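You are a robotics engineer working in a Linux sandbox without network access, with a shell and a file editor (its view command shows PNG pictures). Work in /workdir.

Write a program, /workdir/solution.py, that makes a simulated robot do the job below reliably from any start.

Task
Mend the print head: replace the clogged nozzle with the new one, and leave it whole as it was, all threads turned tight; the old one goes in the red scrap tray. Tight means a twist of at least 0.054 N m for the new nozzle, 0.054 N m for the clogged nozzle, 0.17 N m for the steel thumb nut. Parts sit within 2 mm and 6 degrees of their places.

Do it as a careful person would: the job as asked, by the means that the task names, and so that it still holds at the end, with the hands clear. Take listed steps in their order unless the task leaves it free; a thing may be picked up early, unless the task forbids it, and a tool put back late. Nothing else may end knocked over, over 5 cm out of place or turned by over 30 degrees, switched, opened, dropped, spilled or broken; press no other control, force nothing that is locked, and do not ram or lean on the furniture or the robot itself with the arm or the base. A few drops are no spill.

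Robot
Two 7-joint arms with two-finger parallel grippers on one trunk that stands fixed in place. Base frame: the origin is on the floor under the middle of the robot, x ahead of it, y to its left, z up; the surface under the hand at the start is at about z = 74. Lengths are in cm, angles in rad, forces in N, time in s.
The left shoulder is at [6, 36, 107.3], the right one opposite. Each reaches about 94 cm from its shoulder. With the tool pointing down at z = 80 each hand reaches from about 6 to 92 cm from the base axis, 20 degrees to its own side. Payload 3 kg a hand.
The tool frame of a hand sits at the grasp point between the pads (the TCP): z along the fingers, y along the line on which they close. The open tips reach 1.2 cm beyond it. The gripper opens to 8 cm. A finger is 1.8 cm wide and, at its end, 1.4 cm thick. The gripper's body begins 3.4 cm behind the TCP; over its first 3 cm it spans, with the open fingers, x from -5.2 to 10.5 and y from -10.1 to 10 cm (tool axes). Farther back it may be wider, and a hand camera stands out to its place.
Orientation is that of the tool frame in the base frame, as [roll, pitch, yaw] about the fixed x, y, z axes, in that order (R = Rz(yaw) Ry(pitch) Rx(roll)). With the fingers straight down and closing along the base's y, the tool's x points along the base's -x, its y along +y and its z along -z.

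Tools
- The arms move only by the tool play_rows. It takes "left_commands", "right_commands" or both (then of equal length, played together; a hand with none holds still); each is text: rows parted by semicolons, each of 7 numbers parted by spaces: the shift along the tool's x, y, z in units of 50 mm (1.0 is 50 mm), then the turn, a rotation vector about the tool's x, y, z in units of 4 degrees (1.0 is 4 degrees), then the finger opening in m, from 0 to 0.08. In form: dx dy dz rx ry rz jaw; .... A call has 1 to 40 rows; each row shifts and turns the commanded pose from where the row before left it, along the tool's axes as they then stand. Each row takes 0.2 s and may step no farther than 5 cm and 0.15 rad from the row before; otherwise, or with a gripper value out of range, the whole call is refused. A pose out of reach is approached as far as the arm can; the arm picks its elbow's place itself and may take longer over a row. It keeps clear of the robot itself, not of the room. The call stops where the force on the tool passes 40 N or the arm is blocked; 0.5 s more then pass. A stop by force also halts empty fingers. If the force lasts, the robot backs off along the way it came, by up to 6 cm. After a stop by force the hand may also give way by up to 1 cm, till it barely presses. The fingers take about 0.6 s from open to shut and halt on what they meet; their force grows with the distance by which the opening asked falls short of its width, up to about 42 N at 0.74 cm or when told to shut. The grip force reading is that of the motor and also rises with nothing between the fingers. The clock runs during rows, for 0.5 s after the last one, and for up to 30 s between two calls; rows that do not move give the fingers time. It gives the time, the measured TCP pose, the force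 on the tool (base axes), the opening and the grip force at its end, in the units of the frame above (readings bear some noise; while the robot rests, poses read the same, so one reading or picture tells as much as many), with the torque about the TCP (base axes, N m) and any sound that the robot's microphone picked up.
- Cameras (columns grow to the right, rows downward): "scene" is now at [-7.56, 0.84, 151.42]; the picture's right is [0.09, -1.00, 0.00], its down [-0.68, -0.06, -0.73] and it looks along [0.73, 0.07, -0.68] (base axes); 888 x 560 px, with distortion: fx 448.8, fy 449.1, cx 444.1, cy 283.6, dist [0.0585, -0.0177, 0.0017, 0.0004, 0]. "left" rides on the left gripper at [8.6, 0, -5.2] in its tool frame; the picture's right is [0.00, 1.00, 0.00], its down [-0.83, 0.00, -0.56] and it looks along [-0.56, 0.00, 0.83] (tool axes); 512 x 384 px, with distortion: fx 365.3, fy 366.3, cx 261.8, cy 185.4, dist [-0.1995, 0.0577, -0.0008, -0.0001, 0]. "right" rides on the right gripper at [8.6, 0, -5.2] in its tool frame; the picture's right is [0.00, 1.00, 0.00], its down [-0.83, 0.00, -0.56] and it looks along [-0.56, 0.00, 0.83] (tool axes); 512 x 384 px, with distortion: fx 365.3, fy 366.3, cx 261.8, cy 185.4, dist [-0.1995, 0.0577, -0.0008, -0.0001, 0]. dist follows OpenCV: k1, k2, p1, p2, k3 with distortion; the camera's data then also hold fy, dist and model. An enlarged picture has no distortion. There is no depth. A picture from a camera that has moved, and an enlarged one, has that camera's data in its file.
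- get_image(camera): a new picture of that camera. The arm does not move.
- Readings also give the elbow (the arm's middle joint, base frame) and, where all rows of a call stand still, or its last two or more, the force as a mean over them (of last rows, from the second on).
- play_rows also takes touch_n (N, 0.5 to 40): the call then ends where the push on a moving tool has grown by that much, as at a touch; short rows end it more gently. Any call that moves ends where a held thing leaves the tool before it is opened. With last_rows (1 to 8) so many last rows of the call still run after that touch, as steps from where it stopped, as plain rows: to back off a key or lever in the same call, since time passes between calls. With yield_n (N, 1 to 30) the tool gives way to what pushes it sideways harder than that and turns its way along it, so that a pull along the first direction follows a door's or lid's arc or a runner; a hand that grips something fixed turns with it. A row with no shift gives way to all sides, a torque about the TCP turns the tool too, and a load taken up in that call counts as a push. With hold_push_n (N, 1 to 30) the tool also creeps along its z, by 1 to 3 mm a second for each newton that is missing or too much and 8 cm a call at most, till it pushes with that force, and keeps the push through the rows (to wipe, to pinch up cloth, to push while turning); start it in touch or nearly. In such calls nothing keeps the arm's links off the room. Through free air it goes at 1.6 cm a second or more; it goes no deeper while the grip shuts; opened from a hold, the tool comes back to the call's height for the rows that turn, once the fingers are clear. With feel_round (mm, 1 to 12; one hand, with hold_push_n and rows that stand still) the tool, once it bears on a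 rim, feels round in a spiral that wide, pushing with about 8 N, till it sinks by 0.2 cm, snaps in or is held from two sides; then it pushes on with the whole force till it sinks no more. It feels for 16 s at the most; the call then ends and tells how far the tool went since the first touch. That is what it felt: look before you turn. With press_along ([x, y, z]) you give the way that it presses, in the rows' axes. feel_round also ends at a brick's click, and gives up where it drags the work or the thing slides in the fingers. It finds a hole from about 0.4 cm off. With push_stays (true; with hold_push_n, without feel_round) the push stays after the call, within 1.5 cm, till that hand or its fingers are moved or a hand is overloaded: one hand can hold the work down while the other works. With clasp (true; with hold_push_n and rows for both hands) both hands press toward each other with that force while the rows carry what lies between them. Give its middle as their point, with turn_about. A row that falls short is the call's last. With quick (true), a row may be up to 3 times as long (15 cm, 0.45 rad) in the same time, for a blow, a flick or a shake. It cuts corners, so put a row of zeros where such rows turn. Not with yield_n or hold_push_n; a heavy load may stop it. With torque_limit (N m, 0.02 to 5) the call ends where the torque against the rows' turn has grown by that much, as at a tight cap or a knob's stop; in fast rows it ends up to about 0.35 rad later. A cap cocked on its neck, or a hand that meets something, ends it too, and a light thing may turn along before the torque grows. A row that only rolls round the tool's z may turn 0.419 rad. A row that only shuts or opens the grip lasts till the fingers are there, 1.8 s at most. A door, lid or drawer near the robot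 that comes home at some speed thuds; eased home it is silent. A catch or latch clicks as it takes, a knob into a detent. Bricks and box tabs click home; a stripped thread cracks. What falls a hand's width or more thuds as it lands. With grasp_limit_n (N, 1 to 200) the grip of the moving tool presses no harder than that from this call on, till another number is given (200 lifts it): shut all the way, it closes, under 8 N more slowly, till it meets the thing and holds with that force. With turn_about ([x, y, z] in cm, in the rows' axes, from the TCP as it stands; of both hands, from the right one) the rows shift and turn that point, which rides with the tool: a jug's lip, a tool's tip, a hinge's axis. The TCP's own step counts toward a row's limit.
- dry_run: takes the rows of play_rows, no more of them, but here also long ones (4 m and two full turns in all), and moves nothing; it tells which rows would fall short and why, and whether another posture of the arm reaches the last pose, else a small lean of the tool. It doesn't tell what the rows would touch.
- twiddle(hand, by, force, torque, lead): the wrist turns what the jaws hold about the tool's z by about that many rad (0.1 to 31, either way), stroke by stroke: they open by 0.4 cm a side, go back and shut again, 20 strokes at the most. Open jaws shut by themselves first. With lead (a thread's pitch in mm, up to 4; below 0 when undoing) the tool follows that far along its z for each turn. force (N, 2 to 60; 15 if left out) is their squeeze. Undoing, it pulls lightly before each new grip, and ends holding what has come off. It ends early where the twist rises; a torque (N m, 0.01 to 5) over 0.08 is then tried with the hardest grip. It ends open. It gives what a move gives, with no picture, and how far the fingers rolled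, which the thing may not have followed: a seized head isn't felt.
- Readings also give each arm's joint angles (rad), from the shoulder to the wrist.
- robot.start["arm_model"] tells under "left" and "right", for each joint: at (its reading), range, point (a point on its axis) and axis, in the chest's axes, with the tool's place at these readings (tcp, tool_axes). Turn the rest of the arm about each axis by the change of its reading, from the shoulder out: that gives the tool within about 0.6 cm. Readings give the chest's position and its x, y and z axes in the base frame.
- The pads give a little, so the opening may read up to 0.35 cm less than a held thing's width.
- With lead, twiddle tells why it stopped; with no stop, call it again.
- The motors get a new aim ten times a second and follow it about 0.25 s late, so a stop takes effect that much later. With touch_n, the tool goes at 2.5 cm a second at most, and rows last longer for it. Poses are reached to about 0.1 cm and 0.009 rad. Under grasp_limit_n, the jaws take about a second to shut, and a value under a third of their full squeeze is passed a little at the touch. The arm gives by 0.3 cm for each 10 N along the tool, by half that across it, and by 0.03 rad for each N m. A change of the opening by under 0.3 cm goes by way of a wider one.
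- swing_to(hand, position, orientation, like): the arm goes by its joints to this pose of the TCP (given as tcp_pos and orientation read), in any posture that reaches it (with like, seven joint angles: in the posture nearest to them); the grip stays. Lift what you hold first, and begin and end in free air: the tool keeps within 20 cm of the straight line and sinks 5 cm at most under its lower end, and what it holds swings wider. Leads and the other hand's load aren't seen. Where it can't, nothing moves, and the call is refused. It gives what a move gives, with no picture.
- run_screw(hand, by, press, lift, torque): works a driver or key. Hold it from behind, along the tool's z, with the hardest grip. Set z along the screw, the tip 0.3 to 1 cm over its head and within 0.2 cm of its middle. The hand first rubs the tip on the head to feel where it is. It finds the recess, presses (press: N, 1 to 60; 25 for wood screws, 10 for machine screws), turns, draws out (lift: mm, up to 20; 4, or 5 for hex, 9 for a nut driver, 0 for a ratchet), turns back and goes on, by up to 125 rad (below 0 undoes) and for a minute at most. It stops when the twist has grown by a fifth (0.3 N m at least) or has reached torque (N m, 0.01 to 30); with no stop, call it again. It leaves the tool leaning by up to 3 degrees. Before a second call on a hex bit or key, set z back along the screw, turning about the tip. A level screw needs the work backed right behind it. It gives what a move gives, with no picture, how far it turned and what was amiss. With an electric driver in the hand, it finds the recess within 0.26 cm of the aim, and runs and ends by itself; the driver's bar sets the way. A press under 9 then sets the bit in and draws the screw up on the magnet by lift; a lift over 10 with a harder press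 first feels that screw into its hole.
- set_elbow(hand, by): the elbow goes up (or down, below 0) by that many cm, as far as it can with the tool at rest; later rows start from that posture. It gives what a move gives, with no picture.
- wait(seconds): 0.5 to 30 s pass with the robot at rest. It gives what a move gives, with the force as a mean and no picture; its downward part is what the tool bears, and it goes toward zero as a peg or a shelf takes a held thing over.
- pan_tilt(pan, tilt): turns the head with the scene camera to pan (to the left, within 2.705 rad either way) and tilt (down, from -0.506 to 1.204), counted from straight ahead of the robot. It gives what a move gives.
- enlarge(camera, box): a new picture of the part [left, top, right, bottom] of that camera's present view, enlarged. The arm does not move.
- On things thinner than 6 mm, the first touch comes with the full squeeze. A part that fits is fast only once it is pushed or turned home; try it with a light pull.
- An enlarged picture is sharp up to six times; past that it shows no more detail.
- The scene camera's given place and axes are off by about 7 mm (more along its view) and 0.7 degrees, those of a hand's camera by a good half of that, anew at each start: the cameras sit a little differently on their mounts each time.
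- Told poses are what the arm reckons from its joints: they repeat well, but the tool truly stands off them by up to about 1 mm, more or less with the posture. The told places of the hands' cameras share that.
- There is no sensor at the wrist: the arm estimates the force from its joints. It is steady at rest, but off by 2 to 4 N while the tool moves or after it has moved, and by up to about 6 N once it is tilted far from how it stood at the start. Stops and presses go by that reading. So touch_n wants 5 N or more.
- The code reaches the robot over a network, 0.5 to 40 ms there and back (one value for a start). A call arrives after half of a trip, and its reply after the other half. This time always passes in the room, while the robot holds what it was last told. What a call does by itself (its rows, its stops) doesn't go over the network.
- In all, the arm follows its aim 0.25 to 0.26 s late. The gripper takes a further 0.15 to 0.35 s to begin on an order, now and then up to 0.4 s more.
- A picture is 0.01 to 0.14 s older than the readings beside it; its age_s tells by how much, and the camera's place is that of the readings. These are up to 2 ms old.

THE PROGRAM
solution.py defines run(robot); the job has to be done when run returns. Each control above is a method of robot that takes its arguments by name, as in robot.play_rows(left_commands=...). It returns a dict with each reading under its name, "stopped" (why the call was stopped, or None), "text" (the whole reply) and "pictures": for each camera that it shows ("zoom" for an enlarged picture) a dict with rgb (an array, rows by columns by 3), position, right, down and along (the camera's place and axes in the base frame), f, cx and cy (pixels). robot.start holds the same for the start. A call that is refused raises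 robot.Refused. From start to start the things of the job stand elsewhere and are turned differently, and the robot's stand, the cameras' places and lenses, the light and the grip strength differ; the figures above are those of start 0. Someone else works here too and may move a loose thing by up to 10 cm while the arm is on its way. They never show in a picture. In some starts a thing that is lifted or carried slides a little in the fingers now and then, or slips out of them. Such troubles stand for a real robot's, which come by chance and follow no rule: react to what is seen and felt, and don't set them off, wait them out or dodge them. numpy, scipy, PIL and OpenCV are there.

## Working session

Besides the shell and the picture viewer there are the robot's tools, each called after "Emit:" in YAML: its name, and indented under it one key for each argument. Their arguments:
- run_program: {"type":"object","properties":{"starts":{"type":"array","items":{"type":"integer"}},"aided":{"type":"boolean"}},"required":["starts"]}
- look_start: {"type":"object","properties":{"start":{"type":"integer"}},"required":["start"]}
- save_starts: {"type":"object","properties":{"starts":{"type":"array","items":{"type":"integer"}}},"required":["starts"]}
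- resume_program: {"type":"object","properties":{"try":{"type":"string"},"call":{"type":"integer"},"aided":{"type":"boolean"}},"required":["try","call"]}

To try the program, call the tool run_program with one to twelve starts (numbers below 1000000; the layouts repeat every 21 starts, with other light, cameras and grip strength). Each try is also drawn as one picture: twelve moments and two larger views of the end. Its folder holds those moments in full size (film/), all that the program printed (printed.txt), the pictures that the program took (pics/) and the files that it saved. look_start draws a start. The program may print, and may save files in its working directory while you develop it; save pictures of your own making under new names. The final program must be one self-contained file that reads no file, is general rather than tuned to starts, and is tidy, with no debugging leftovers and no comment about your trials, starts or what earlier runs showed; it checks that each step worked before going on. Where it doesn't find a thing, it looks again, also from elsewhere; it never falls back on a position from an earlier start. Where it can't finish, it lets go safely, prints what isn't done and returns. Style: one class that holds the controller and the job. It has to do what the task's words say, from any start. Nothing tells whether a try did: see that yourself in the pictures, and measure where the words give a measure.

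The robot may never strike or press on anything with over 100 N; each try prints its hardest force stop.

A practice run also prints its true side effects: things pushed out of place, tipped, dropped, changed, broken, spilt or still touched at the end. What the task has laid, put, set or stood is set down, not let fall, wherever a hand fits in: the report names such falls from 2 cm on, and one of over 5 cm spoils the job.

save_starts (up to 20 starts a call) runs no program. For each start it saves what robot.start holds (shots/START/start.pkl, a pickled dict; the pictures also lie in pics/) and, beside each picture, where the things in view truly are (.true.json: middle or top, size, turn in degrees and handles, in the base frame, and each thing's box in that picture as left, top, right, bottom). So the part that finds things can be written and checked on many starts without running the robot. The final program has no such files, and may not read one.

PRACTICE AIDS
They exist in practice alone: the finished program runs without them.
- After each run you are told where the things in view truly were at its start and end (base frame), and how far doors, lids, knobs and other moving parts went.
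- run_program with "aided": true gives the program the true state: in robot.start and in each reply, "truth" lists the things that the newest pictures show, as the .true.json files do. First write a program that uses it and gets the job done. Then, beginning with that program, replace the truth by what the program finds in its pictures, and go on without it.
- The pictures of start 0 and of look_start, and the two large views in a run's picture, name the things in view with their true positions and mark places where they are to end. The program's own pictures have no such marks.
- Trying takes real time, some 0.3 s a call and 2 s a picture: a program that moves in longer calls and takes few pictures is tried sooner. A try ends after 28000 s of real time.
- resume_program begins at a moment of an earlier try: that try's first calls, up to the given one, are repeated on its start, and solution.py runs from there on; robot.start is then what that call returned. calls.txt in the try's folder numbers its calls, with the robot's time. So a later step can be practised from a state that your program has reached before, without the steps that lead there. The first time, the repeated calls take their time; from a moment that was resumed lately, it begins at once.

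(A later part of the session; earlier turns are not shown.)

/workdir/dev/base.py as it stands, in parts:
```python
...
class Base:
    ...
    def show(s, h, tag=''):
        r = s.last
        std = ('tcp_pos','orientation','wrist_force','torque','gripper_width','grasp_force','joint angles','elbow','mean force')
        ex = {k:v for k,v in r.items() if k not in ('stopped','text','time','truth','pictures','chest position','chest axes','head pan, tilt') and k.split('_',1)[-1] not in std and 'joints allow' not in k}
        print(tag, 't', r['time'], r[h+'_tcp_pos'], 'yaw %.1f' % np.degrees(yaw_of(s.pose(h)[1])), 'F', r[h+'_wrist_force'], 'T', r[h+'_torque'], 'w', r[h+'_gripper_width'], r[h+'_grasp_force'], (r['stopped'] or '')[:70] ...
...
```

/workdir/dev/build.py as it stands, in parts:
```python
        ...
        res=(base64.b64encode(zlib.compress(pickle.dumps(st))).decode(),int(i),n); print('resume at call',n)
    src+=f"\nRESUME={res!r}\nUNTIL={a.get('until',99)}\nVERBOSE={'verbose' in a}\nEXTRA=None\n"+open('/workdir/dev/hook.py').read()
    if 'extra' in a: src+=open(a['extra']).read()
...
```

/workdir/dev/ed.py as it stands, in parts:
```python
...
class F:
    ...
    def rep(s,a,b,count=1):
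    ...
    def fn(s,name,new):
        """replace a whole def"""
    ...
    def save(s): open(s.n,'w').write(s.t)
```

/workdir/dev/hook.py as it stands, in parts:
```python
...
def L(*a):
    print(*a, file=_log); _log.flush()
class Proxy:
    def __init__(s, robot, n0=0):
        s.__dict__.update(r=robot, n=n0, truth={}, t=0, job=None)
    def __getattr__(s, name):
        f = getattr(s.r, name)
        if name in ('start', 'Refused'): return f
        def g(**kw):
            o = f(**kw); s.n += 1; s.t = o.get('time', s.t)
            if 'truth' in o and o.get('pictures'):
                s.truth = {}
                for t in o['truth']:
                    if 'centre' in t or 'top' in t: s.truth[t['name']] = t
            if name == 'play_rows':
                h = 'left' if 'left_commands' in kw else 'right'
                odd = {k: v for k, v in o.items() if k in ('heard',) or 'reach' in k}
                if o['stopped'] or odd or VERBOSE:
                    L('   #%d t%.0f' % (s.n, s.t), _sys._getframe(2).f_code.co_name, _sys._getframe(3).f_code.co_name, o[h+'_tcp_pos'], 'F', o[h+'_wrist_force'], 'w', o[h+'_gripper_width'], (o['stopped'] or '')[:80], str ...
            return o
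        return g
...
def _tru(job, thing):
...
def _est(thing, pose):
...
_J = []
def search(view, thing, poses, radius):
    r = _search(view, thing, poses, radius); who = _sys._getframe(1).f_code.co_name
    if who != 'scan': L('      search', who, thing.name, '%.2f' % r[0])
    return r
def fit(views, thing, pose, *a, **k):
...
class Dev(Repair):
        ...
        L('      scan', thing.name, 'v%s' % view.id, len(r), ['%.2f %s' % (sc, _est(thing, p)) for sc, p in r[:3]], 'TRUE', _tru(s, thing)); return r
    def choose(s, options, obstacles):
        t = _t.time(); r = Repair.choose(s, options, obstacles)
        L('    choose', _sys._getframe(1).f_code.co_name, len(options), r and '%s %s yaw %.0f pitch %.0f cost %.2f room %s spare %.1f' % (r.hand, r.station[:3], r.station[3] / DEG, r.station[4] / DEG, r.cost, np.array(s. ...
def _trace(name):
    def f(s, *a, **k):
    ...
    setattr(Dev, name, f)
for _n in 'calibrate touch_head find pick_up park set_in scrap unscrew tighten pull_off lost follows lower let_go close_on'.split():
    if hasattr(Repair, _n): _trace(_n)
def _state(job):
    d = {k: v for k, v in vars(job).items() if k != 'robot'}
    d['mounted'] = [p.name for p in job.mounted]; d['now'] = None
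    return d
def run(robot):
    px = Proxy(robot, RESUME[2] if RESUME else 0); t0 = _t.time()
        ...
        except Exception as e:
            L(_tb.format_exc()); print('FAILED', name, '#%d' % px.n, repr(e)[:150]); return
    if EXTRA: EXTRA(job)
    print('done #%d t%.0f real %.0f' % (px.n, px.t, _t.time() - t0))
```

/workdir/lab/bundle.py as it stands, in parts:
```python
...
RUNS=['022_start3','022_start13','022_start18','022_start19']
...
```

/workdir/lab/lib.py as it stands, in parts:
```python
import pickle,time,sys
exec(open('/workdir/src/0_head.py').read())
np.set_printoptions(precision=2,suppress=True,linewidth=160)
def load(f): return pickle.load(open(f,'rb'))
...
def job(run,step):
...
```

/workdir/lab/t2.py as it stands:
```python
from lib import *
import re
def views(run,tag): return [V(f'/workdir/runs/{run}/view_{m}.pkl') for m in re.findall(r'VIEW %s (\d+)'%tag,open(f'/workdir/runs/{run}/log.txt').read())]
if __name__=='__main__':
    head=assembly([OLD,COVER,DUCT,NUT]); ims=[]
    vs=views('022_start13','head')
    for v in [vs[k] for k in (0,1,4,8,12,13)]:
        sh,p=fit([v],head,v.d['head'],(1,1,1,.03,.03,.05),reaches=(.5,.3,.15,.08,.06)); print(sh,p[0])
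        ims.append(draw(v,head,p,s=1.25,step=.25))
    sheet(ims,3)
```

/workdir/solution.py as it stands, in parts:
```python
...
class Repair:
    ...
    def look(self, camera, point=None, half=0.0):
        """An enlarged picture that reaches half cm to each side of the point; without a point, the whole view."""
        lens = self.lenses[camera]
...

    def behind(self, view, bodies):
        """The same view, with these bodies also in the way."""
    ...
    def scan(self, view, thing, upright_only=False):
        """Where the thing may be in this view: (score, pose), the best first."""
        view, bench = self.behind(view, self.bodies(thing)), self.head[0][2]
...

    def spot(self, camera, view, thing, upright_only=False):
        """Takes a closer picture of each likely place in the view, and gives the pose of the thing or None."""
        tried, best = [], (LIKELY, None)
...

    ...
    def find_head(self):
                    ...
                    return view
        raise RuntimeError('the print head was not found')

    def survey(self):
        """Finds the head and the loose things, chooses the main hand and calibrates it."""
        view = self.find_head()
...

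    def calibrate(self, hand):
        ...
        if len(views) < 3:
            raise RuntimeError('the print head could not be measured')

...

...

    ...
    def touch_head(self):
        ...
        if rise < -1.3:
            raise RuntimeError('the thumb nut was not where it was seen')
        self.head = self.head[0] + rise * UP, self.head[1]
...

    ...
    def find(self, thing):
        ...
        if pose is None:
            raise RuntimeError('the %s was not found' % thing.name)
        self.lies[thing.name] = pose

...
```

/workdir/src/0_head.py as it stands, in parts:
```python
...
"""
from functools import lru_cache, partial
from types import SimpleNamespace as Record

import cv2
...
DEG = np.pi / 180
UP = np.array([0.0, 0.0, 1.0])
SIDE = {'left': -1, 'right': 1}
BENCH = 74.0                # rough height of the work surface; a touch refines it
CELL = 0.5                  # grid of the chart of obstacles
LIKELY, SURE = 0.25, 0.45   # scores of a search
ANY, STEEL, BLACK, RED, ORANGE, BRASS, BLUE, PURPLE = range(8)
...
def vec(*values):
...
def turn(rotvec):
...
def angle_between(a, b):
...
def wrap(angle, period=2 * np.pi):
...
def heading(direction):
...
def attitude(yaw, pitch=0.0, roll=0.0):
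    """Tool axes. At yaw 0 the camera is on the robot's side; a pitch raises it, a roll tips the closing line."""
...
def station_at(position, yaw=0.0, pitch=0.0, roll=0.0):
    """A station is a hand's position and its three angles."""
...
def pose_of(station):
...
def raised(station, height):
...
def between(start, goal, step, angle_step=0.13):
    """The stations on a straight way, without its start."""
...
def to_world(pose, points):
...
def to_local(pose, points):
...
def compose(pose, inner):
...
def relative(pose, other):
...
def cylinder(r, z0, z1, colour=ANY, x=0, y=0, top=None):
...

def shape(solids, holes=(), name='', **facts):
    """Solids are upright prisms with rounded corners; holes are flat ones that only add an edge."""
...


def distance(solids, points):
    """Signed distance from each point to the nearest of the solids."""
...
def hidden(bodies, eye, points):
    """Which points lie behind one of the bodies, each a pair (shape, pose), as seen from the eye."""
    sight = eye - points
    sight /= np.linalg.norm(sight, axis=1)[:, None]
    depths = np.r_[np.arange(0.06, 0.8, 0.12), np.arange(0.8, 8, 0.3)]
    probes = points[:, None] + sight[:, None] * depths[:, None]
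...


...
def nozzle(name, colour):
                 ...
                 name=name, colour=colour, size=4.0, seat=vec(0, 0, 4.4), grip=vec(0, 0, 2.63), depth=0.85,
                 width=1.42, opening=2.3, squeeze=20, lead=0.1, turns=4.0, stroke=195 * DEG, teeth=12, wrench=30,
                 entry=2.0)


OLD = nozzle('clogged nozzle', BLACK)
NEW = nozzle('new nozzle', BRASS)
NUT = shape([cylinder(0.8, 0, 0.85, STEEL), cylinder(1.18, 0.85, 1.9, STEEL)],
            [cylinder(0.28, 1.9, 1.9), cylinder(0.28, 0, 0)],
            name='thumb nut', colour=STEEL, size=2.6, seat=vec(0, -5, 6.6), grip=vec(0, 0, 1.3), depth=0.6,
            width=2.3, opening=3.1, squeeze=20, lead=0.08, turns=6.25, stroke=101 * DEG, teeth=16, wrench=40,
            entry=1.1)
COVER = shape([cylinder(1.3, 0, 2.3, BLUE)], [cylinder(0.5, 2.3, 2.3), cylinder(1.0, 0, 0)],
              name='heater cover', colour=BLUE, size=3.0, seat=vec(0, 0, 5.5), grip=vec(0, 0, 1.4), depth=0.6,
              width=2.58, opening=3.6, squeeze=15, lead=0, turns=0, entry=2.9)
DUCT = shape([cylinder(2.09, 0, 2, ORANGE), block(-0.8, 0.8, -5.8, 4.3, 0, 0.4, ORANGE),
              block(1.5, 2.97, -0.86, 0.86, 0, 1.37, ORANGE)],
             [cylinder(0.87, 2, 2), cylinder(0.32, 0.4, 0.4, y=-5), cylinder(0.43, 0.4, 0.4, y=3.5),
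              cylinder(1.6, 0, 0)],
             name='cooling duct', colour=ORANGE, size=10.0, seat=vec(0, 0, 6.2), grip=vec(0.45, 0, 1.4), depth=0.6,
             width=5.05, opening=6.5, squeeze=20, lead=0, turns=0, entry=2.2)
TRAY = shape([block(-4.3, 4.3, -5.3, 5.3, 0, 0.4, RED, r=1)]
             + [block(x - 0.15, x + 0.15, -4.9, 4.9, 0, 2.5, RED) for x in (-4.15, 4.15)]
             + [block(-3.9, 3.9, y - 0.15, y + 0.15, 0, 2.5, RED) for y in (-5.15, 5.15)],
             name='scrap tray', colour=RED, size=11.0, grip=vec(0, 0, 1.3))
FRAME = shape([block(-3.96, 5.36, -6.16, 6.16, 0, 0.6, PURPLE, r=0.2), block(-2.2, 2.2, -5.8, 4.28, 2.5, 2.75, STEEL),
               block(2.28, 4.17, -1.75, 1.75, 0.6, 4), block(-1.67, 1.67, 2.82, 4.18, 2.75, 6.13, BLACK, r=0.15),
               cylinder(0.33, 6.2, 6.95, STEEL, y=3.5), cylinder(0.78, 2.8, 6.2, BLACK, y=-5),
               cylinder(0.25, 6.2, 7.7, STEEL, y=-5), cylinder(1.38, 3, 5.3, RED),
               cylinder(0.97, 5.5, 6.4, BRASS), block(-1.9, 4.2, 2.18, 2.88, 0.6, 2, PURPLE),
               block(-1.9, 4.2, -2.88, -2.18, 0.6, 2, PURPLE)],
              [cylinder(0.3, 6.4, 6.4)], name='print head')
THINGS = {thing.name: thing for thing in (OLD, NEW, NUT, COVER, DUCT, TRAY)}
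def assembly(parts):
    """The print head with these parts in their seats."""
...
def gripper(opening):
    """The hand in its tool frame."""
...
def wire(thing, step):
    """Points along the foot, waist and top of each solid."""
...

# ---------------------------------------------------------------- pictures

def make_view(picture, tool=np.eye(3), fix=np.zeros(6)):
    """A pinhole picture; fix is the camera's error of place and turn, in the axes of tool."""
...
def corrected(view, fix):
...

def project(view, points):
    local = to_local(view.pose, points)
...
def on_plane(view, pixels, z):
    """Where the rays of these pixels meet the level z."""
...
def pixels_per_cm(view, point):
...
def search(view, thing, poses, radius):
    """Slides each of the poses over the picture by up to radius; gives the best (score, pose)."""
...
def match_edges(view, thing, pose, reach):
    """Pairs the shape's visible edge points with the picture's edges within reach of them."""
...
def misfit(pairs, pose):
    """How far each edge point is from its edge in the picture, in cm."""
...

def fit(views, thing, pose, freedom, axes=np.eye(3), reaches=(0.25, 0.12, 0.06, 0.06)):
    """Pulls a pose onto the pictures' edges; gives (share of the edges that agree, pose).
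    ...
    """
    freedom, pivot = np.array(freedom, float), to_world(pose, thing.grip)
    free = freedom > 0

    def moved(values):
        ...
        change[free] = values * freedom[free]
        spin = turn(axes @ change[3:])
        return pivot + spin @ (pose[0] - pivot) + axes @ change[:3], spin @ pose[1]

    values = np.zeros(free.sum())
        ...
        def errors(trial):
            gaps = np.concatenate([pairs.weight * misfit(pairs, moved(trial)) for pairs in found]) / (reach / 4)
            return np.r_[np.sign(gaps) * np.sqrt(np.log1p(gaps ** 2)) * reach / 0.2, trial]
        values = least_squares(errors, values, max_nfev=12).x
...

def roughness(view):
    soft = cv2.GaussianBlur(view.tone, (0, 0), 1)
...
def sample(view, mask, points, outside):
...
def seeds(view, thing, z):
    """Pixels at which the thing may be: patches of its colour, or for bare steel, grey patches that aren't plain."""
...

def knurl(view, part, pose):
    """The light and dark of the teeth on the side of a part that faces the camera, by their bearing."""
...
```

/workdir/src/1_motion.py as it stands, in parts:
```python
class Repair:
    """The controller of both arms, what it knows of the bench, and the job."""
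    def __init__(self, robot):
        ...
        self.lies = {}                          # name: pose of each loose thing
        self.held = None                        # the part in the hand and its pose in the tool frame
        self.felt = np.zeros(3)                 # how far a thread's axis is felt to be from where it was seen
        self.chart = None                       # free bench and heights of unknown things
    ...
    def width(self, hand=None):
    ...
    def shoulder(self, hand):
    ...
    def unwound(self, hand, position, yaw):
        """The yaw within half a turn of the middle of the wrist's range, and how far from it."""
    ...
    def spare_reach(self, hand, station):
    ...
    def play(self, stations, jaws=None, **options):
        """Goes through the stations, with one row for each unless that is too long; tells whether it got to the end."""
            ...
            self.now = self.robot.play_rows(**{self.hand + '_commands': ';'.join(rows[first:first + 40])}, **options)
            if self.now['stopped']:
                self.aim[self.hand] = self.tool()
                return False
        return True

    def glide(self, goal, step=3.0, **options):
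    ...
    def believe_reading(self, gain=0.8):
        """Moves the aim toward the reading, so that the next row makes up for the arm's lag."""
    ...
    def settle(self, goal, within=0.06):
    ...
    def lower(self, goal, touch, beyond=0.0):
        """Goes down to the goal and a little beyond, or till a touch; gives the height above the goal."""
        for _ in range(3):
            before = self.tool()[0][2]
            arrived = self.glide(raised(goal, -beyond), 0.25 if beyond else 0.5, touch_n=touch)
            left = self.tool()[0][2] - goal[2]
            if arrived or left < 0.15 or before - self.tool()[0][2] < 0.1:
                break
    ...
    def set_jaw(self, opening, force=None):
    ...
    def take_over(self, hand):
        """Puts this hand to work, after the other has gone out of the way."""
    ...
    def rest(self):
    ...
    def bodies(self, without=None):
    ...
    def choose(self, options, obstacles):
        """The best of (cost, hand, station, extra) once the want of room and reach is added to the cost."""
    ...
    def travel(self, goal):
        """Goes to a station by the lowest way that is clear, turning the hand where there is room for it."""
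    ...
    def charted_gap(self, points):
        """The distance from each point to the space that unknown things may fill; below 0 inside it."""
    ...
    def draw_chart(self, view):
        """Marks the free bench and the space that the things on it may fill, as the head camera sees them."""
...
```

```bash
cd /workdir/dev && cat > /tmp/e.py <<'E'
import sys; sys.path.insert(0,'/workdir/dev')
from ed import F
h=F('0_head.py')
h.rep('''cylinder(0.25, 6.2, 7.7, STEEL, y=-5), cylinder(1.38, 3, 5.3, RED),
               cylinder(0.97, 5.5, 6.4, BRASS), block''','''cylinder(0.24, 6.2, 7.3, STEEL, y=-5), cylinder(1.38, 3, 5.1, RED), cylinder(1.25, 5.3, 5.5, STEEL),
               cylinder(1, 5.5, 6.5, BRASS), block''').rep("[cylinder(0.3, 6.4, 6.4)]","[cylinder(0.29, 6.5, 6.5)]")
h.rep("teeth=12","teeth=14").rep("grip=vec(0, 0, 1.3), depth=0.6","grip=vec(0, 0, 1.38), depth=0.55").rep("width=1.42","width=1.41")
h.save()
E
python3 /tmp/e.py; cd ../lab; grep "VIEW head" ../runs/022_start13/log.txt | cut -c10-; cat > t7.py <<'E'
from bundle import *
x=load('b2.pkl')[0]; head=assembly([OLD,COVER,DUCT,NUT]); rs=np.random.RandomState(0)
def solve(found,views,x0,z):
    def place(v): return np.r_[v[6:8],z],turn(v[8]*UP)
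    def errors(t):
        for v in views: corrected(v,t[:6])
        return np.concatenate([p.weight*misfit(p,place(t))/.02 for p in found]+[t[:3]/.5*8,t[3:6]/.005*8])
    return least_squares(errors,x0,x_scale='jac',loss='cauchy').x
def onplane(f,P):
    c=vec(8.6,0,-5.2); ray=turn(f[3:6])@(P-c); o=c+f[:3]; return (o+ray*(P[2]-o[2])/ray[2]-P)[:2]
for g,r in enumerate(RUNS):
    vs=views(r,'head'); x0=np.r_[x[11*g:11*g+6],x[11*g+7:11*g+9],x[11*g+10]]; z=x[11*g+9]
    for v in vs: corrected(v,x0[:6])
    F=[match_edges(v,head,fit([v],head,(np.r_[x0[6:8],z],turn(x0[8]*UP)),(.1,.1,.1,.01,.01,.01),reaches=(.15,.08))[1],.06) for v in vs]
    ref=solve(F,vs,x0,z); print(r,ref[:3],ref[3:6]/DEG)
    for sub in ([0,5,10,15,19],[2,7,8,13,19],[1,3,6,12,15,16],[0,3,7,8,11,16,19],[4,7,8,11]):
        s=solve([F[k] for k in sub],[vs[k] for k in sub],ref,z)
        print('   ',sub,[onplane(s,P)-onplane(ref,P) for P in (vec(0,0,.8),vec(0,0,4.5),vec(0,0,9))],'head',s[6:8]-ref[6:8],'%.2f'%((s[8]-ref[8])/DEG))
E
time python3 t7.py | sed 's/array//g'
```

```text
 28 [75.33 -1.04 84.95] [-67.76 -15.     0.  ]
 30 [74.49  0.89 87.35] [-52.76 -15.     0.  ]
 32 [71.34  5.51 85.17] [-37.76 -15.     0.  ]
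 34 [64.73  1.63 88.23] [-22.75 -15.     0.  ]
 36 [77.11  0.28 86.01] [ -7.75   0.   -15.  ]
 39 [74.71  1.29 85.68] [7.24 0.   0.  ]
 41 [69.93 -1.41 87.24] [22.25  0.   15.  ]
 43 [68.47 -5.04 91.44] [ 37.25 -15.   -15.  ]
 45 [76.53  2.24 85.91] [52.24  0.   15.  ]
 47 [73.32 -0.88 84.51] [67.24 20.   15.  ]
 49 [75.06 -4.59 88.01] [ 82.24 -15.     0.  ]
 52 [73.25 -5.01 94.18] [97.25  0.   15.  ]
 54 [76.69  0.02 85.02] [112.24 -15.     0.  ]
 56 [75.07 -0.92 86.18] [127.24   0.    15.  ]
 58 [75.98  0.49 89.2 ] [142.24  35.   -15.  ]
 60 [75.    2.22 94.21] [157.25  20.     0.  ]
 62 [71.13  3.78 81.89] [172.24  35.   -15.  ]
 65 [73.04 -2.5  85.48] [187.24  20.    15.  ]
 68 [74.34  0.1  89.79] [202.24  20.   -15.  ]
 70 [75.81 -2.98 93.92] [217.25  35.     0.  ]
022_start3 [ 0.58 -0.11 -0.43] [-0.16 -0.01 -0.12]
    [0, 5, 10, 15, 19] [([-0.03,  0.01]), ([-0.04,  0.02]), ([-0.04,  0.03])] head [0.04 0.03] -0.47
    [2, 7, 8, 13, 19] [([ 0.06, -0.01]), ([ 0.03, -0.02]), ([ 0.01, -0.02])] head [ 0.02 -0.03] -0.12
    [1, 3, 6, 12, 15, 16] [([-0.02,  0.02]), ([-0.01,  0.01]), ([-0.01,  0.01])] head [-0.01  0.01] 0.32
    [0, 3, 7, 8, 11, 16, 19] [([-0.,  0.]), ([-0.01,  0.  ]), ([-0.01,  0.  ])] head [ 0.01 -0.01] -0.14
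    [4, 7, 8, 11] [([-0.01, -0.04]), ([-0.04, -0.04]), ([-0.05, -0.03])] head [0.06 0.02] -0.25
022_start13 [ 0.02 -0.07 -0.3 ] [-0.48  0.41  0.03]
    [0, 5, 10, 15, 19] [([-0.  , -0.02]), ([-0.  , -0.01]), ([0., 0.])] head [ 0. -0.] -0.27
    [2, 7, 8, 13, 19] [([0.02, 0.02]), ([0.01, 0.01]), ([0.01, 0.  ])] head [-0.01 -0.02] 0.12
    [1, 3, 6, 12, 15, 16] [([-0.01, -0.  ]), ([-0., -0.]), ([-0., -0.])] head [0. 0.] 0.03
    [0, 3, 7, 8, 11, 16, 19] [([-0.02,  0.  ]), ([-0.01, -0.  ]), ([-0.01, -0.  ])] head [-0.  0.] 0.07
    [4, 7, 8, 11] [([-0.01,  0.01]), ([-0.,  0.]), ([ 0.01, -0.01])] head [-0.01  0.01] 0.30
022_start18 [-0.98  0.37  0.77] [-0.14 -0.2  -0.03]
    [0, 5, 10, 15, 19] [([-0.05, -0.02]), ([-0.03, -0.01]), ([-0.02, -0.  ])] head [-0.   -0.01] -0.15
    [2, 7, 8, 13, 19] [([ 0.09, -0.  ]), ([0.05, 0.  ]), ([0.02, 0.  ])] head [0.02 0.  ] -0.16
    [1, 3, 6, 12, 15, 16] [([-0.  ,  0.01]), ([0.  , 0.01]), ([0.01, 0.  ])] head [0.   0.01] 0.18
    [0, 3, 7, 8, 11, 16, 19] [([0.02, 0.01]), ([0.01, 0.01]), ([0.01, 0.01])] head [ 0.01 -0.01] -0.03
    [4, 7, 8, 11] [([ 0.02, -0.03]), ([-0.  , -0.03]), ([-0.01, -0.02])] head [ 0.01 -0.03] 0.14
022_start19 [ 0.36  0.05 -0.13] [-0.2   0.11 -0.19]
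    [0, 5, 10, 15, 19] [([0.01, 0.03]), ([-0.  ,  0.04]), ([-0.01,  0.04])] head [0.01 0.03] -0.44
    [2, 7, 8, 13, 19] [([0.04, 0.  ]), ([ 0.02, -0.01]), ([ 0.02, -0.02])] head [ 0.02 -0.02] 0.22
    [1, 3, 6, 12, 15, 16] [([0.02, 0.01]), ([0.01, 0.  ]), ([0., 0.])] head [ 0.01 -0.  ] 0.13
    [0, 3, 7, 8, 11, 16, 19] [([0.01, 0.01]), ([0.01, 0.  ]), ([ 0.01, -0.  ])] head [ 0.01 -0.01] 0.00
    [4, 7, 8, 11] [([ 0.  , -0.02]), ([ 0.  , -0.02]), ([ 0.  , -0.01])] head [-0.  0.] 0.05
real	0m35.391s
user	0m35.775s
sys	0m4.100s
```

```bash
cd /workdir/dev && cat > /tmp/e.py <<'E'
import sys; sys.path.insert(0,'/workdir/dev')
from ed import F
h=F('0_head.py')
h.rep("from functools import lru_cache, partial\n","from functools import lru_cache, partial\nfrom itertools import product\n")
h.rep("stroke=195 * DEG, teeth=14, wrench=30,\n                 entry=2.0)","stroke=193 * DEG, teeth=14, wrench=30,\n                 entry=2.0, span=(-50, 70))")
h.rep("entry=1.1)","entry=1.0, span=(-25, 50))").rep("turns=0, entry=2.9)","turns=0, entry=2.9, span=(-25, 50))").rep("turns=0, entry=2.2)","turns=0, entry=2.2, span=(-40, 80))")
h.rep("width=2.58","width=2.55").rep("width=5.05","width=5.03")
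h.fn('stances','''
def stances(thing):
    """The ways a thing may rest, upright first; for each a list of (height of its grip point, rotation)."""
    spins = [turn(a * DEG * UP) for a in range(0, 180 if thing is TRAY else 360, 10)]
    is_round = thing.size < 5
    ways = [[(thing.grip[2], spin) for spin in (spins[:1] if is_round else spins)]]
    if thing in (NUT, COVER, DUCT):
        ways.append([(thing.solids[:, 7].max() - level, spin @ turn([0, np.pi, 0])) for level, spin in ways[0]])
    if is_round:
        ways.append([(thing.solids[:, 4].max(), spin @ turn([0, np.pi / 2, 0])) for spin in spins])
    return ways


def spun(thing, pose, rotvec):
    """The pose after a turn about the thing's grip point."""
    pivot, spin = to_world(pose, thing.grip), turn(rotvec)
    return pivot + spin @ (pose[0] - pivot), spin @ pose[1]


def upright_pitch(axis):
    """The hand's pitch at which a part stands upright, given the part's axis in the tool frame."""
    return np.arctan2(axis[0], -axis[2])
''')
h.rep('''    freedom, pivot = np.array(freedom, float), to_world(pose, thing.grip)
''','''    freedom = np.array(freedom, float)
''').rep('''        spin = turn(axes @ change[3:])
        return pivot + spin @ (pose[0] - pivot) + axes @ change[:3], spin @ pose[1]
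''','''        position, turned = spun(thing, pose, axes @ change[3:])
        return position + axes @ change[:3], turned
''')
h.rep("    sight /= np.linalg.norm(sight, axis=1)[:, None]\n","    sight = sight / np.linalg.norm(sight, axis=1)[:, None]\n")
h.save()

m=F('1_motion.py')
m.rep('''        self.held = None                        # the part in the hand and its pose in the tool frame
''','''        self.missing = {}                       # name: where a thing that has to be looked for was last
        self.held = None                        # the part in the hand and its pose in the tool frame
        self.misses = []                        # attitudes in which the hand failed to take the present part
''')
m.rep('''            if self.now['stopped']:
                self.aim[self.hand] = self.tool()
                return False
        return True
''','''            stopped = self.now['stopped']
            if stopped:
                self.aim[self.hand] = self.tool()
            if self.dropped() or stopped:
                return False
        return True

    def dropped(self):
        """Notices that the part has slipped out of the fingers."""
        if not self.held or self.width() > self.held.part.width - 0.3:
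            return False
        self.now = self.robot.wait(seconds=1.5)
        if self.width() > 0.3:
            return False
        self.missing[self.held.part.name] = to_world(self.load_pose(), self.held.part.grip)
        self.held = None
        return True

    def load_pose(self):
        return compose(self.tool(), self.held.pose)
''')
m.rep('''        for _ in range(3):
            before = self.tool()[0][2]
''','''        for _ in range(3):
            before, held = self.tool()[0][2], self.held
''').rep("if arrived or left < 0.15 or before - self.tool()[0][2] < 0.1:","if arrived or left < 0.15 or before - self.tool()[0][2] < 0.1 or self.held is not held:")
m.fn('floor','''
    def levels(self, thing, view, pixel):
        """The heights of the faces that could bear the thing if it is seen at this pixel."""
        levels = [self.head[0][2]]
        for body, pose in self.bodies(thing) if hasattr(thing, 'width') else ():
            for solid in body.solids[(body.solids[:, 2:4] + body.solids[:, 4:5]).min(1) > 0.7]:
                level = pose[0][2] + solid[7]
                spot = to_local(pose, on_plane(view, pixel, level + 1.2))
                if distance(solid[None], spot - 1.2 * UP) < 0.8 and distance(body.solids, spot - 0.7 * UP) > 0:
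                    levels.append(level)
        return levels
''')
m.save()
E
python3 /tmp/e.py
cat > ../src/2_see.py <<'E'

    # ------------------------------------------------------------ seeing

    def look(self, camera, point=None, half=0.0):
        """An enlarged picture that reaches half cm to each side of the point; without a point, the whole view."""
        lens = self.lenses[camera]
        size = vec(*lens.rgb.shape[1::-1])
        centre, extent = size / 2, size / 2
        if point is not None:
            if camera in SIDE:
                lens.tool, lens.told = self.tool(camera)[1], compose(self.tool(camera), self.mounts[camera])
            corrected(lens, self.fixes[camera])
            extent = size / 2 * np.clip(half * pixels_per_cm(lens, point) / (size[0] / 2), 1 / 6, 1)
            centre = np.clip(project(lens, point), extent, size - extent)
        box = np.r_[np.maximum(centre - extent, 0), np.minimum(centre + extent, size)]
        picture = list(self.robot.enlarge(camera=camera, box=box.round(1).tolist())['pictures'].values())[0]
        view = make_view(picture, self.tool(camera)[1] if camera in SIDE else np.eye(3), self.fixes[camera])
        if camera in SIDE:
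            view.blockers = [(gripper(round(self.width(camera), 1)), self.tool(camera))]
        return view

    def in_sight(self, target, stations, without=None):
        """From which of the stations the hand's camera sees the point past the known things."""
        eyes = np.array([to_world(pose_of(station), self.mounts[self.hand][0]) for station in stations])
        return ~hidden(self.bodies(without), eyes, np.tile(target, (len(eyes), 1)))

    def face(self, target, bearings, away, pitch=0, roll=0, without=None):
        """Turns the hand's camera on a point, from one of the bearings (degrees); gives the one taken or None."""
        outward = heading(target - self.shoulder(self.hand))
        place, axes = self.mounts[self.hand]
        options = []
        for (rank, bearing), farther, back in product(enumerate(bearings), (0, 3, 6, 10), (0, 3, 6, 10, 15, 22)):
            angles = outward + bearing * DEG * SIDE[self.hand], pitch * DEG, roll * DEG
            position = (target - attitude(*angles) @ (place + (away + farther) * axes[:, 2])
                        - back * turn(outward * UP)[:, 0])
            options.append((0.1 * (rank + farther + back), self.hand, station_at(position, *angles), bearing))
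        seen = self.in_sight(target, [option[2] for option in options], without)
        plan = self.choose([(cost + 2 * (not clear), *rest) for (cost, *rest), clear in zip(options, seen)],
                           self.obstacles(self.width(), load=True))
        return plan.extra if plan and plan.cost < 5 and plan.gap > 0.5 and self.travel(plan.station) else None

    def scan(self, view, thing, upright_only=False):
        """Where the thing may be in this view: (score, pose), the best first."""
        view, bench = behind(view, self.bodies(thing)), self.head[0][2]
        ways, found = sum(stances(thing)[:1 if upright_only else None], []), []
        for pixel in seeds(view, thing, bench + thing.grip[2]):
            for level in self.levels(thing, view, pixel):
                spot = on_plane(view, pixel, level + 1.2)
                if (min(np.linalg.norm((spot - self.shoulder(hand))[:2]) for hand in SIDE) < 98
                        and self.charted_gap(spot[None])[0] > -4):
                    poses = [(on_plane(view, pixel, level + height) - spin @ thing.grip, spin) for height, spin in ways]
                    found.append(search(view, thing, poses, 0.35 * thing.size))
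        return sorted(found, key=lambda item: -item[0])

    def spot(self, camera, view, thing, upright_only=False):
        """Takes a closer picture of each likely place in the view, and gives the pose of the thing or None."""
        tried, best = [], (LIKELY, None)
        for score, pose in self.scan(view, thing, upright_only):
            centre = to_world(pose, thing.grip)
            if score < LIKELY / 3 or len(tried) == 5 or best[0] > SURE:
                break
            if all(np.linalg.norm(centre - other) > thing.size / 2 for other in tried):
                tried.append(centre)
                close = self.scan(self.look(camera, centre, 2 + 1.3 * thing.size), thing, upright_only)
                best = max([best] + close[:1], key=lambda item: item[0])
        return best[1]

    def find_head(self):
        for hand in SIDE:
            self.hand = hand
            self.rest()
        self.hand = None
        head, (pan, tilt) = assembly(self.mounted), self.now['head pan, tilt']
        for swing in (0, 0.5, -0.5):
            if swing:
                self.now = self.robot.pan_tilt(pan=pan + swing, tilt=tilt)
                self.lenses['scene'] = make_view(self.robot.get_image(camera='scene')['pictures']['scene'])
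            lens = self.lenses['scene']
            found = [pose for score, pose in self.scan(self.look('scene', on_plane(lens, lens.centre, BENCH), 70), head)
                     if score > 0.15]
            for pose in sorted(found, key=lambda pose: np.linalg.norm(pose[0][:2])):
                view = self.look('scene', pose[0], 48)
                score, pose = search(view, head, [spun(head, pose, a * DEG * UP) for a in range(-15, 16, 5)], 2)
                if score > 0.22:
                    self.head = fit([view], head, pose, (1, 1, 0, 0, 0, 0.2), reaches=(0.6, 0.3, 0.15))[1]
                    return view
        raise RuntimeError('the print head was not found')

    def survey(self):
        """Finds the head and the loose things, chooses the main hand and calibrates it."""
        view = self.find_head()
        self.draw_chart(view)
        for thing in (TRAY, NEW):
            pose = self.spot('scene', view, thing, upright_only=True)
            if pose:
                self.lies[thing.name] = pose
        self.draw_chart(view)
        self.main = max(SIDE, key=lambda hand: min(self.spare_reach(hand, station_at(self.seat(part, 3)[0]))
                                                   for part in (NEW, NUT)))
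        rough = self.head[0]
        self.calibrate(self.main)
        self.touch_head()
        shift = self.head[0] - rough
        self.fixes['scene'][:3] = shift
        self.lies = {name: (position + shift, axes) for name, (position, axes) in self.lies.items()}
        self.draw_chart(corrected(view, self.fixes['scene']))
        for thing in (TRAY, NEW):
            if thing.name not in self.lies:
                self.find(thing)
                self.draw_chart(view)

    def calibrate(self, hand):
        """Sees the head from many sides, and finds both its pose and the hand camera's error from that."""
        self.take_over(hand)
        self.set_jaw(4.0)
        head, views, poses = assembly(self.mounted), [], []
        for bearing, away, pitch, roll in ((0, 24, 0, 0), (-80, 15, -10, 0), (-40, 23, -15, 0), (20, 23, -15, -15),
                                           (50, 14, 0, 10), (100, 23, 0, 15), (160, 15, 15, -10), (185, 23, 30, 0)):
            if not views:
                away = 24
            target = to_world(self.head, vec(0, -1, 5))
            if self.face(target + 4 * UP, [bearing], away - 4, pitch, roll) is None:
                continue
            view = self.look(hand, target, 9 if views else 14)
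            score, pose = search(view, head, [spun(head, self.head, a * DEG * UP) for a in (0, -6, 6)], 3 if views else 6)
            share, pose = fit([view], head, pose, (1, 1, 1, 0.02, 0.02, 0.1), reaches=(0.6, 0.4, 0.2, 0.1))
            if score > 0.15 and share > 0.35:
                if not views and not self.calibrated:
                    self.head = np.r_[pose[0][:2], self.head[0][2]], turn(heading(pose[1][:, 0]) * UP)
                views.append(view)
                poses.append(pose)
        if len(views) < 4:
            raise RuntimeError('the print head could not be measured')
        self.fixes[hand], pose = adjust(views, head, poses, self.head, 0.02 if self.calibrated else 0.3)
        if not self.calibrated:
            self.head = pose
        self.calibrated.add(hand)

    def touch_head(self):
        """Touches the top of the nut to learn the height of the head better than pictures tell it."""
        top = self.seat(NUT, NUT.solids[:, 7].max())[0]
        station = station_at(top + 1.2 * UP, self.stroke_middle(NUT))
        station[:3] -= turn(heading(top - self.shoulder(self.hand)) * UP)[:, 0] * 0.4
        self.set_jaw(0.3)
        self.travel(raised(station, 2))
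        rise = self.lower(station, 5, 1.5)
        self.glide(raised(station, rise + 2))
        if abs(rise) > 1:
            raise RuntimeError('the thumb nut was not where it was seen')
        self.head = self.head[0] + rise * UP, self.head[1]
        self.fixes[self.hand][2] -= rise

    def check_head(self, view):
        """Corrects the head's place for the arm's present posture."""
        if self.held:
            view = behind(view, [(self.held.part, self.load_pose())])
        share, pose = fit([view], assembly(self.mounted), self.head, (0.05, 0.05, 0, 0, 0, 0.001), reaches=(0.2, 0.1, 0.06))
        if share > 0.3:
            self.head = pose

    def check_load(self, view):
        """Measures how the part sits between the fingers; tells whether it was seen there."""
        part, tool, pose = self.held.part, self.tool(), self.load_pose()
        freedom = 0.1, 0.03, 0.15, 0.01, 0.06, 0.02 * (part is DUCT)
        best = fit([view], part, pose, freedom, tool[1], (0.15, 0.1, 0.06))
        for tilt, down in product((0, -10, 10), (0, 0.3, 0.6)) if best[0] < 0.75 else ():
            position, axes = spun(part, pose, tilt * DEG * tool[1][:, 1])
            other = fit([view], part, (position - down * UP, axes), freedom, tool[1], (0.25, 0.12, 0.06))
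            best = other if other[0] > best[0] + 0.05 else best
        if best[0] > 0.45:
            self.held.pose = relative(tool, best[1])
        return best[0] > 0.45

    def seen_seated(self, part, rise=0.0):
        """Looks whether the part sits level in its seat, at about this rise."""
        pose = self.seat(part, rise)
        view = self.look(self.hand, to_world(pose, part.grip), 3 + 0.4 * part.size)
        share, seen = fit([behind(view, self.bodies(part))], part, pose, (0.02, 0.02, 0.2, 0.02, 0.02, 0))
        return share > 0.4 and abs(seen[0][2] - pose[0][2]) < 0.25 and seen[1][2, 2] > np.cos(5 * DEG)

    def close_look(self, thing, radius, share_wanted):
        """Looks at a loose thing where it is thought to be and corrects its pose; tells whether it is there."""
        pose = self.lies[thing.name]
        view = behind(self.look(self.hand, to_world(pose, thing.grip), radius + 1.5 + 0.6 * thing.size), self.bodies(thing))
        is_round = thing.size < 5 and abs(pose[1][2, 2]) > 0.95
        poses = [spun(thing, pose, a * DEG * UP) for a in ((0,) if is_round else (0, -7, 7, -14, 14))]
        score, pose = search(view, thing, poses, radius)
        share, pose = fit([view], thing, pose, (0.3, 0.3, 0, 0, 0, 0 if is_round else 0.1))
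        if score > LIKELY and share > share_wanted:
            self.lies[thing.name] = pose
            return True
        self.mislay(thing)
        return False

    def mislay(self, thing):
        self.missing[thing.name] = to_world(self.lies.pop(thing.name), thing.grip)

    def outlooks(self, last):
        """Yields (camera, view): over the last place, from the head, and then from all round the print head."""
        for bearings in ((0, 40, -40), (150, 110, 180)):
            if self.face(last, bearings, 24, 10) is not None:
                yield self.hand, self.look(self.hand)
        self.rest()
        yield 'scene', self.look('scene', self.head[0], 48)
        for x, y in ((-12, -24), (8, -24), (8, -8), (-12, -8), (-12, 8), (8, 8), (8, 24), (-12, 24)):
            if self.face(to_world(self.head, vec(x, y, 0)), (120, 150, 90, 180), 27, 25) is not None:
                yield self.hand, self.look(self.hand)

    def find(self, thing):
        """Looks for a thing that is not where it was, and learns how it rests."""
        last = self.missing.pop(thing.name, self.head[0])
        last = np.r_[last[:2], self.head[0][2] + 2]
        if thing is not TRAY and np.linalg.norm((last - self.seat(thing)[0])[:2]) < 3:
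            if self.examine(thing, self.seat(thing, thing.turns * thing.lead)):
                return
        for camera, view in self.outlooks(last):
            pose = self.spot(camera, view, thing)
            if pose and thing is TRAY:
                self.lies[thing.name] = pose
                return
            if pose and self.examine(thing, pose):
                return
        raise RuntimeError('the %s was not found' % thing.name)

    def examine(self, part, rough):
        """Sees a part from two sides to tell which way up it is; tells whether it is there at all."""
        centre, views, bearings = to_world(rough, part.grip), [], (20, 60, -20, 100, -60, 140, 180)
        for _ in range(2):
            bearing = self.face(centre, bearings, 15 + 0.4 * part.size)
            if bearing is None:
                return False
            views.append(behind(self.look(self.hand, centre, 3 + 0.5 * part.size), self.bodies()))
            bearings = sorted(bearings, key=lambda other: abs(abs(other - bearing) - 100))[:3]
        share, pose = best_stance(views, part, rough)
        if share > 0.5:
            self.lies[part.name] = pose
        return share > 0.5
E
cat > /tmp/e.py <<'E'
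import sys; sys.path.insert(0,'/workdir/dev')
from ed import F
h=F('0_head.py')
h.rep("def project(view, points):",'''def behind(view, bodies):
    """The same view, with these bodies also in the way."""
    return Record(**dict(vars(view), blockers=view.blockers + bodies))


def project(view, points):''')
h.rep("def roughness(view):",'''def adjust(views, thing, poses, rough, height_error):
    """Finds a hand camera's error and the pose of an upright thing together, from its pose in each view."""
    def place(values):
        return rough[0] + values[6:9], turn(values[9] * UP) @ rough[1]

    values, likely = np.zeros(10), vec(0.5, 0.5, 0.5, 0.005, 0.005, 0.005, 9, 9, height_error, 1) / 8
    for reach in (0.1, 0.12, 0.06, 0.06):
        found = [pairs for pairs in map(partial(match_edges, reach=reach), views, [thing] * len(views), poses) if pairs]

        def errors(trial):
            for view in views:
                corrected(view, trial[:6])
            gaps = np.concatenate([pairs.weight * misfit(pairs, place(trial)) for pairs in found]) / 0.02
            return np.r_[softened(gaps), trial / likely]
        values = least_squares(errors, values, x_scale='jac').x
        errors(values)
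        poses = [place(values)] * len(views)
    return values[:6], place(values)


def best_stance(views, part, rough):
    """Tries each way that a part may rest near a rough pose; gives (share of the edges that agree, pose)."""
    centre, floor = to_world(rough, part.grip), to_world(rough, wire(part, 0.3))[:, 2].min()
    results = []
    for ways, view in product(stances(part), views):
        pixel = project(view, centre)
        pose = search(view, part, [(on_plane(view, pixel, floor + height) - spin @ part.grip, spin)
                                   for height, spin in ways], 1.5)[1]
        ends = [pose, spun(part, pose, np.pi * UP)] if part in (NUT, COVER) and len(ways) > 1 else [pose]
        results += [fit(views, part, pose, (0.3, 0.3, 0, 0, 0, 0.1 * (len(ways) > 1)), reaches=(0.4, 0.2, 0.1, 0.06))
                    for pose in ends]
    results.sort(key=lambda result: -result[0])
    for _, pose in results[:3] if results[0][0] < 0.75 else ():
        share, pose = fit(views, part, pose, (0.3, 0.3, 0.3, 0.15, 0.15, 0.15), reaches=(0.5, 0.4, 0.25, 0.12, 0.06))
        results.append((share - 0.1, pose))
    return max(results, key=lambda result: result[0])


def roughness(view):''')
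h.rep("return np.r_[np.sign(gaps) * np.sqrt(np.log1p(gaps ** 2)) * reach / 0.2, trial]","return np.r_[softened(gaps) * reach / 0.2, trial]")
h.rep("def fit(views,",'''def softened(gaps):
    """Errors with less weight on the large ones, which mostly come from wrong pairs."""
    return np.sign(gaps) * np.sqrt(np.log1p(gaps ** 2))


def fit(views,''')
h.save()
E
python3 /tmp/e.py
cat > ../src/3_job.py <<'E'

    # ------------------------------------------------------------ handling

    def seat(self, part, rise=0.0):
        return to_world(self.head, part.seat + rise * UP), self.head[1]

    def grasps(self, part, pose, hands, attitudes, holds):
        """Options for choose: each attitude with each hold, which shifts the part across and out of the fingers."""
        centre, options = to_world(pose, part.grip), []
        seen = self.in_sight(centre, [station_at(centre + 4.5 * UP, *angles) for angles in attitudes], part)
        for (yaw, pitch, roll), clear in zip(attitudes, seen):
            axes = attitude(yaw, pitch, roll)
            upright = upright_pitch(pose[1][:, 2] @ axes)
            cost = 0.2 * abs(pitch) + 0.3 * (abs(roll) > 0.01) + 2.5 * abs(roll) + 2 * (not clear)
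            cost += sum(3 * max(0, 1 - angle_between(axes, miss) / 0.6) for miss in self.misses)
            if part is not OLD:
                cost += (0.6 * (abs(upright) > 0.05) + 0.7 * abs(upright)
                         + 5 * abs(upright - np.clip(upright, *vec(*part.span) * DEG)))
            for hand, (aside, out) in product(hands, holds):
                station = station_at(centre - axes @ vec(aside, 0, part.depth + out), yaw, pitch, roll)
                options.append((cost + 0.1 * self.unwound(hand, centre, yaw)[1] + abs(aside) + 2 * out
                                + 2.5 * (hand != self.main), hand, station, None))
        return options

    def plan_grasp(self, part, near=None):
        """The best way to take a loose part: a coarse search, unless a plan is at hand, and a fine one round it."""
        pose, obstacles = self.lies[part.name], self.obstacles(part.opening, part)
        yaws = grip_yaws(part, pose)
        if near is None:
            attitudes = list(product(yaws, np.arange(-30, 51, 10) * DEG, np.arange(-20, 21, 10) * DEG))
            near = self.choose(self.grasps(part, pose, SIDE, attitudes, [(0, 0), (0.4, 0.25), (-0.4, 0.25)]), obstacles)
        if near is None:
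            return None
        yaw, pitch, roll = near.station[3:]
        steps = vec(0, -5, 5) * DEG
        yaws = yaw + steps if len(yaws) > 2 else [min(yaws, key=lambda other: abs(wrap(other - yaw)))]
        attitudes = list(product(yaws, pitch + steps, np.clip(roll + steps, -20 * DEG, 20 * DEG)))
        holds = list(product((0, 0.4, -0.4), (0, 0.25)))
        plan = self.choose(self.grasps(part, pose, [near.hand], attitudes, holds), obstacles)
        return plan if plan and plan.gap > 0 else None

    def placings(self, point, pitch, yaws, resting=True):
        """Options for choose that bring the held part to rest on a point, or else its grip point there."""
        part, pose = self.held.part, self.held.pose
        centre = to_world(pose, part.grip)
        if resting:
            point = point - UP * ((to_world(pose, wire(part, 0.3)) - centre) @ attitude(0, pitch)[2]).min()
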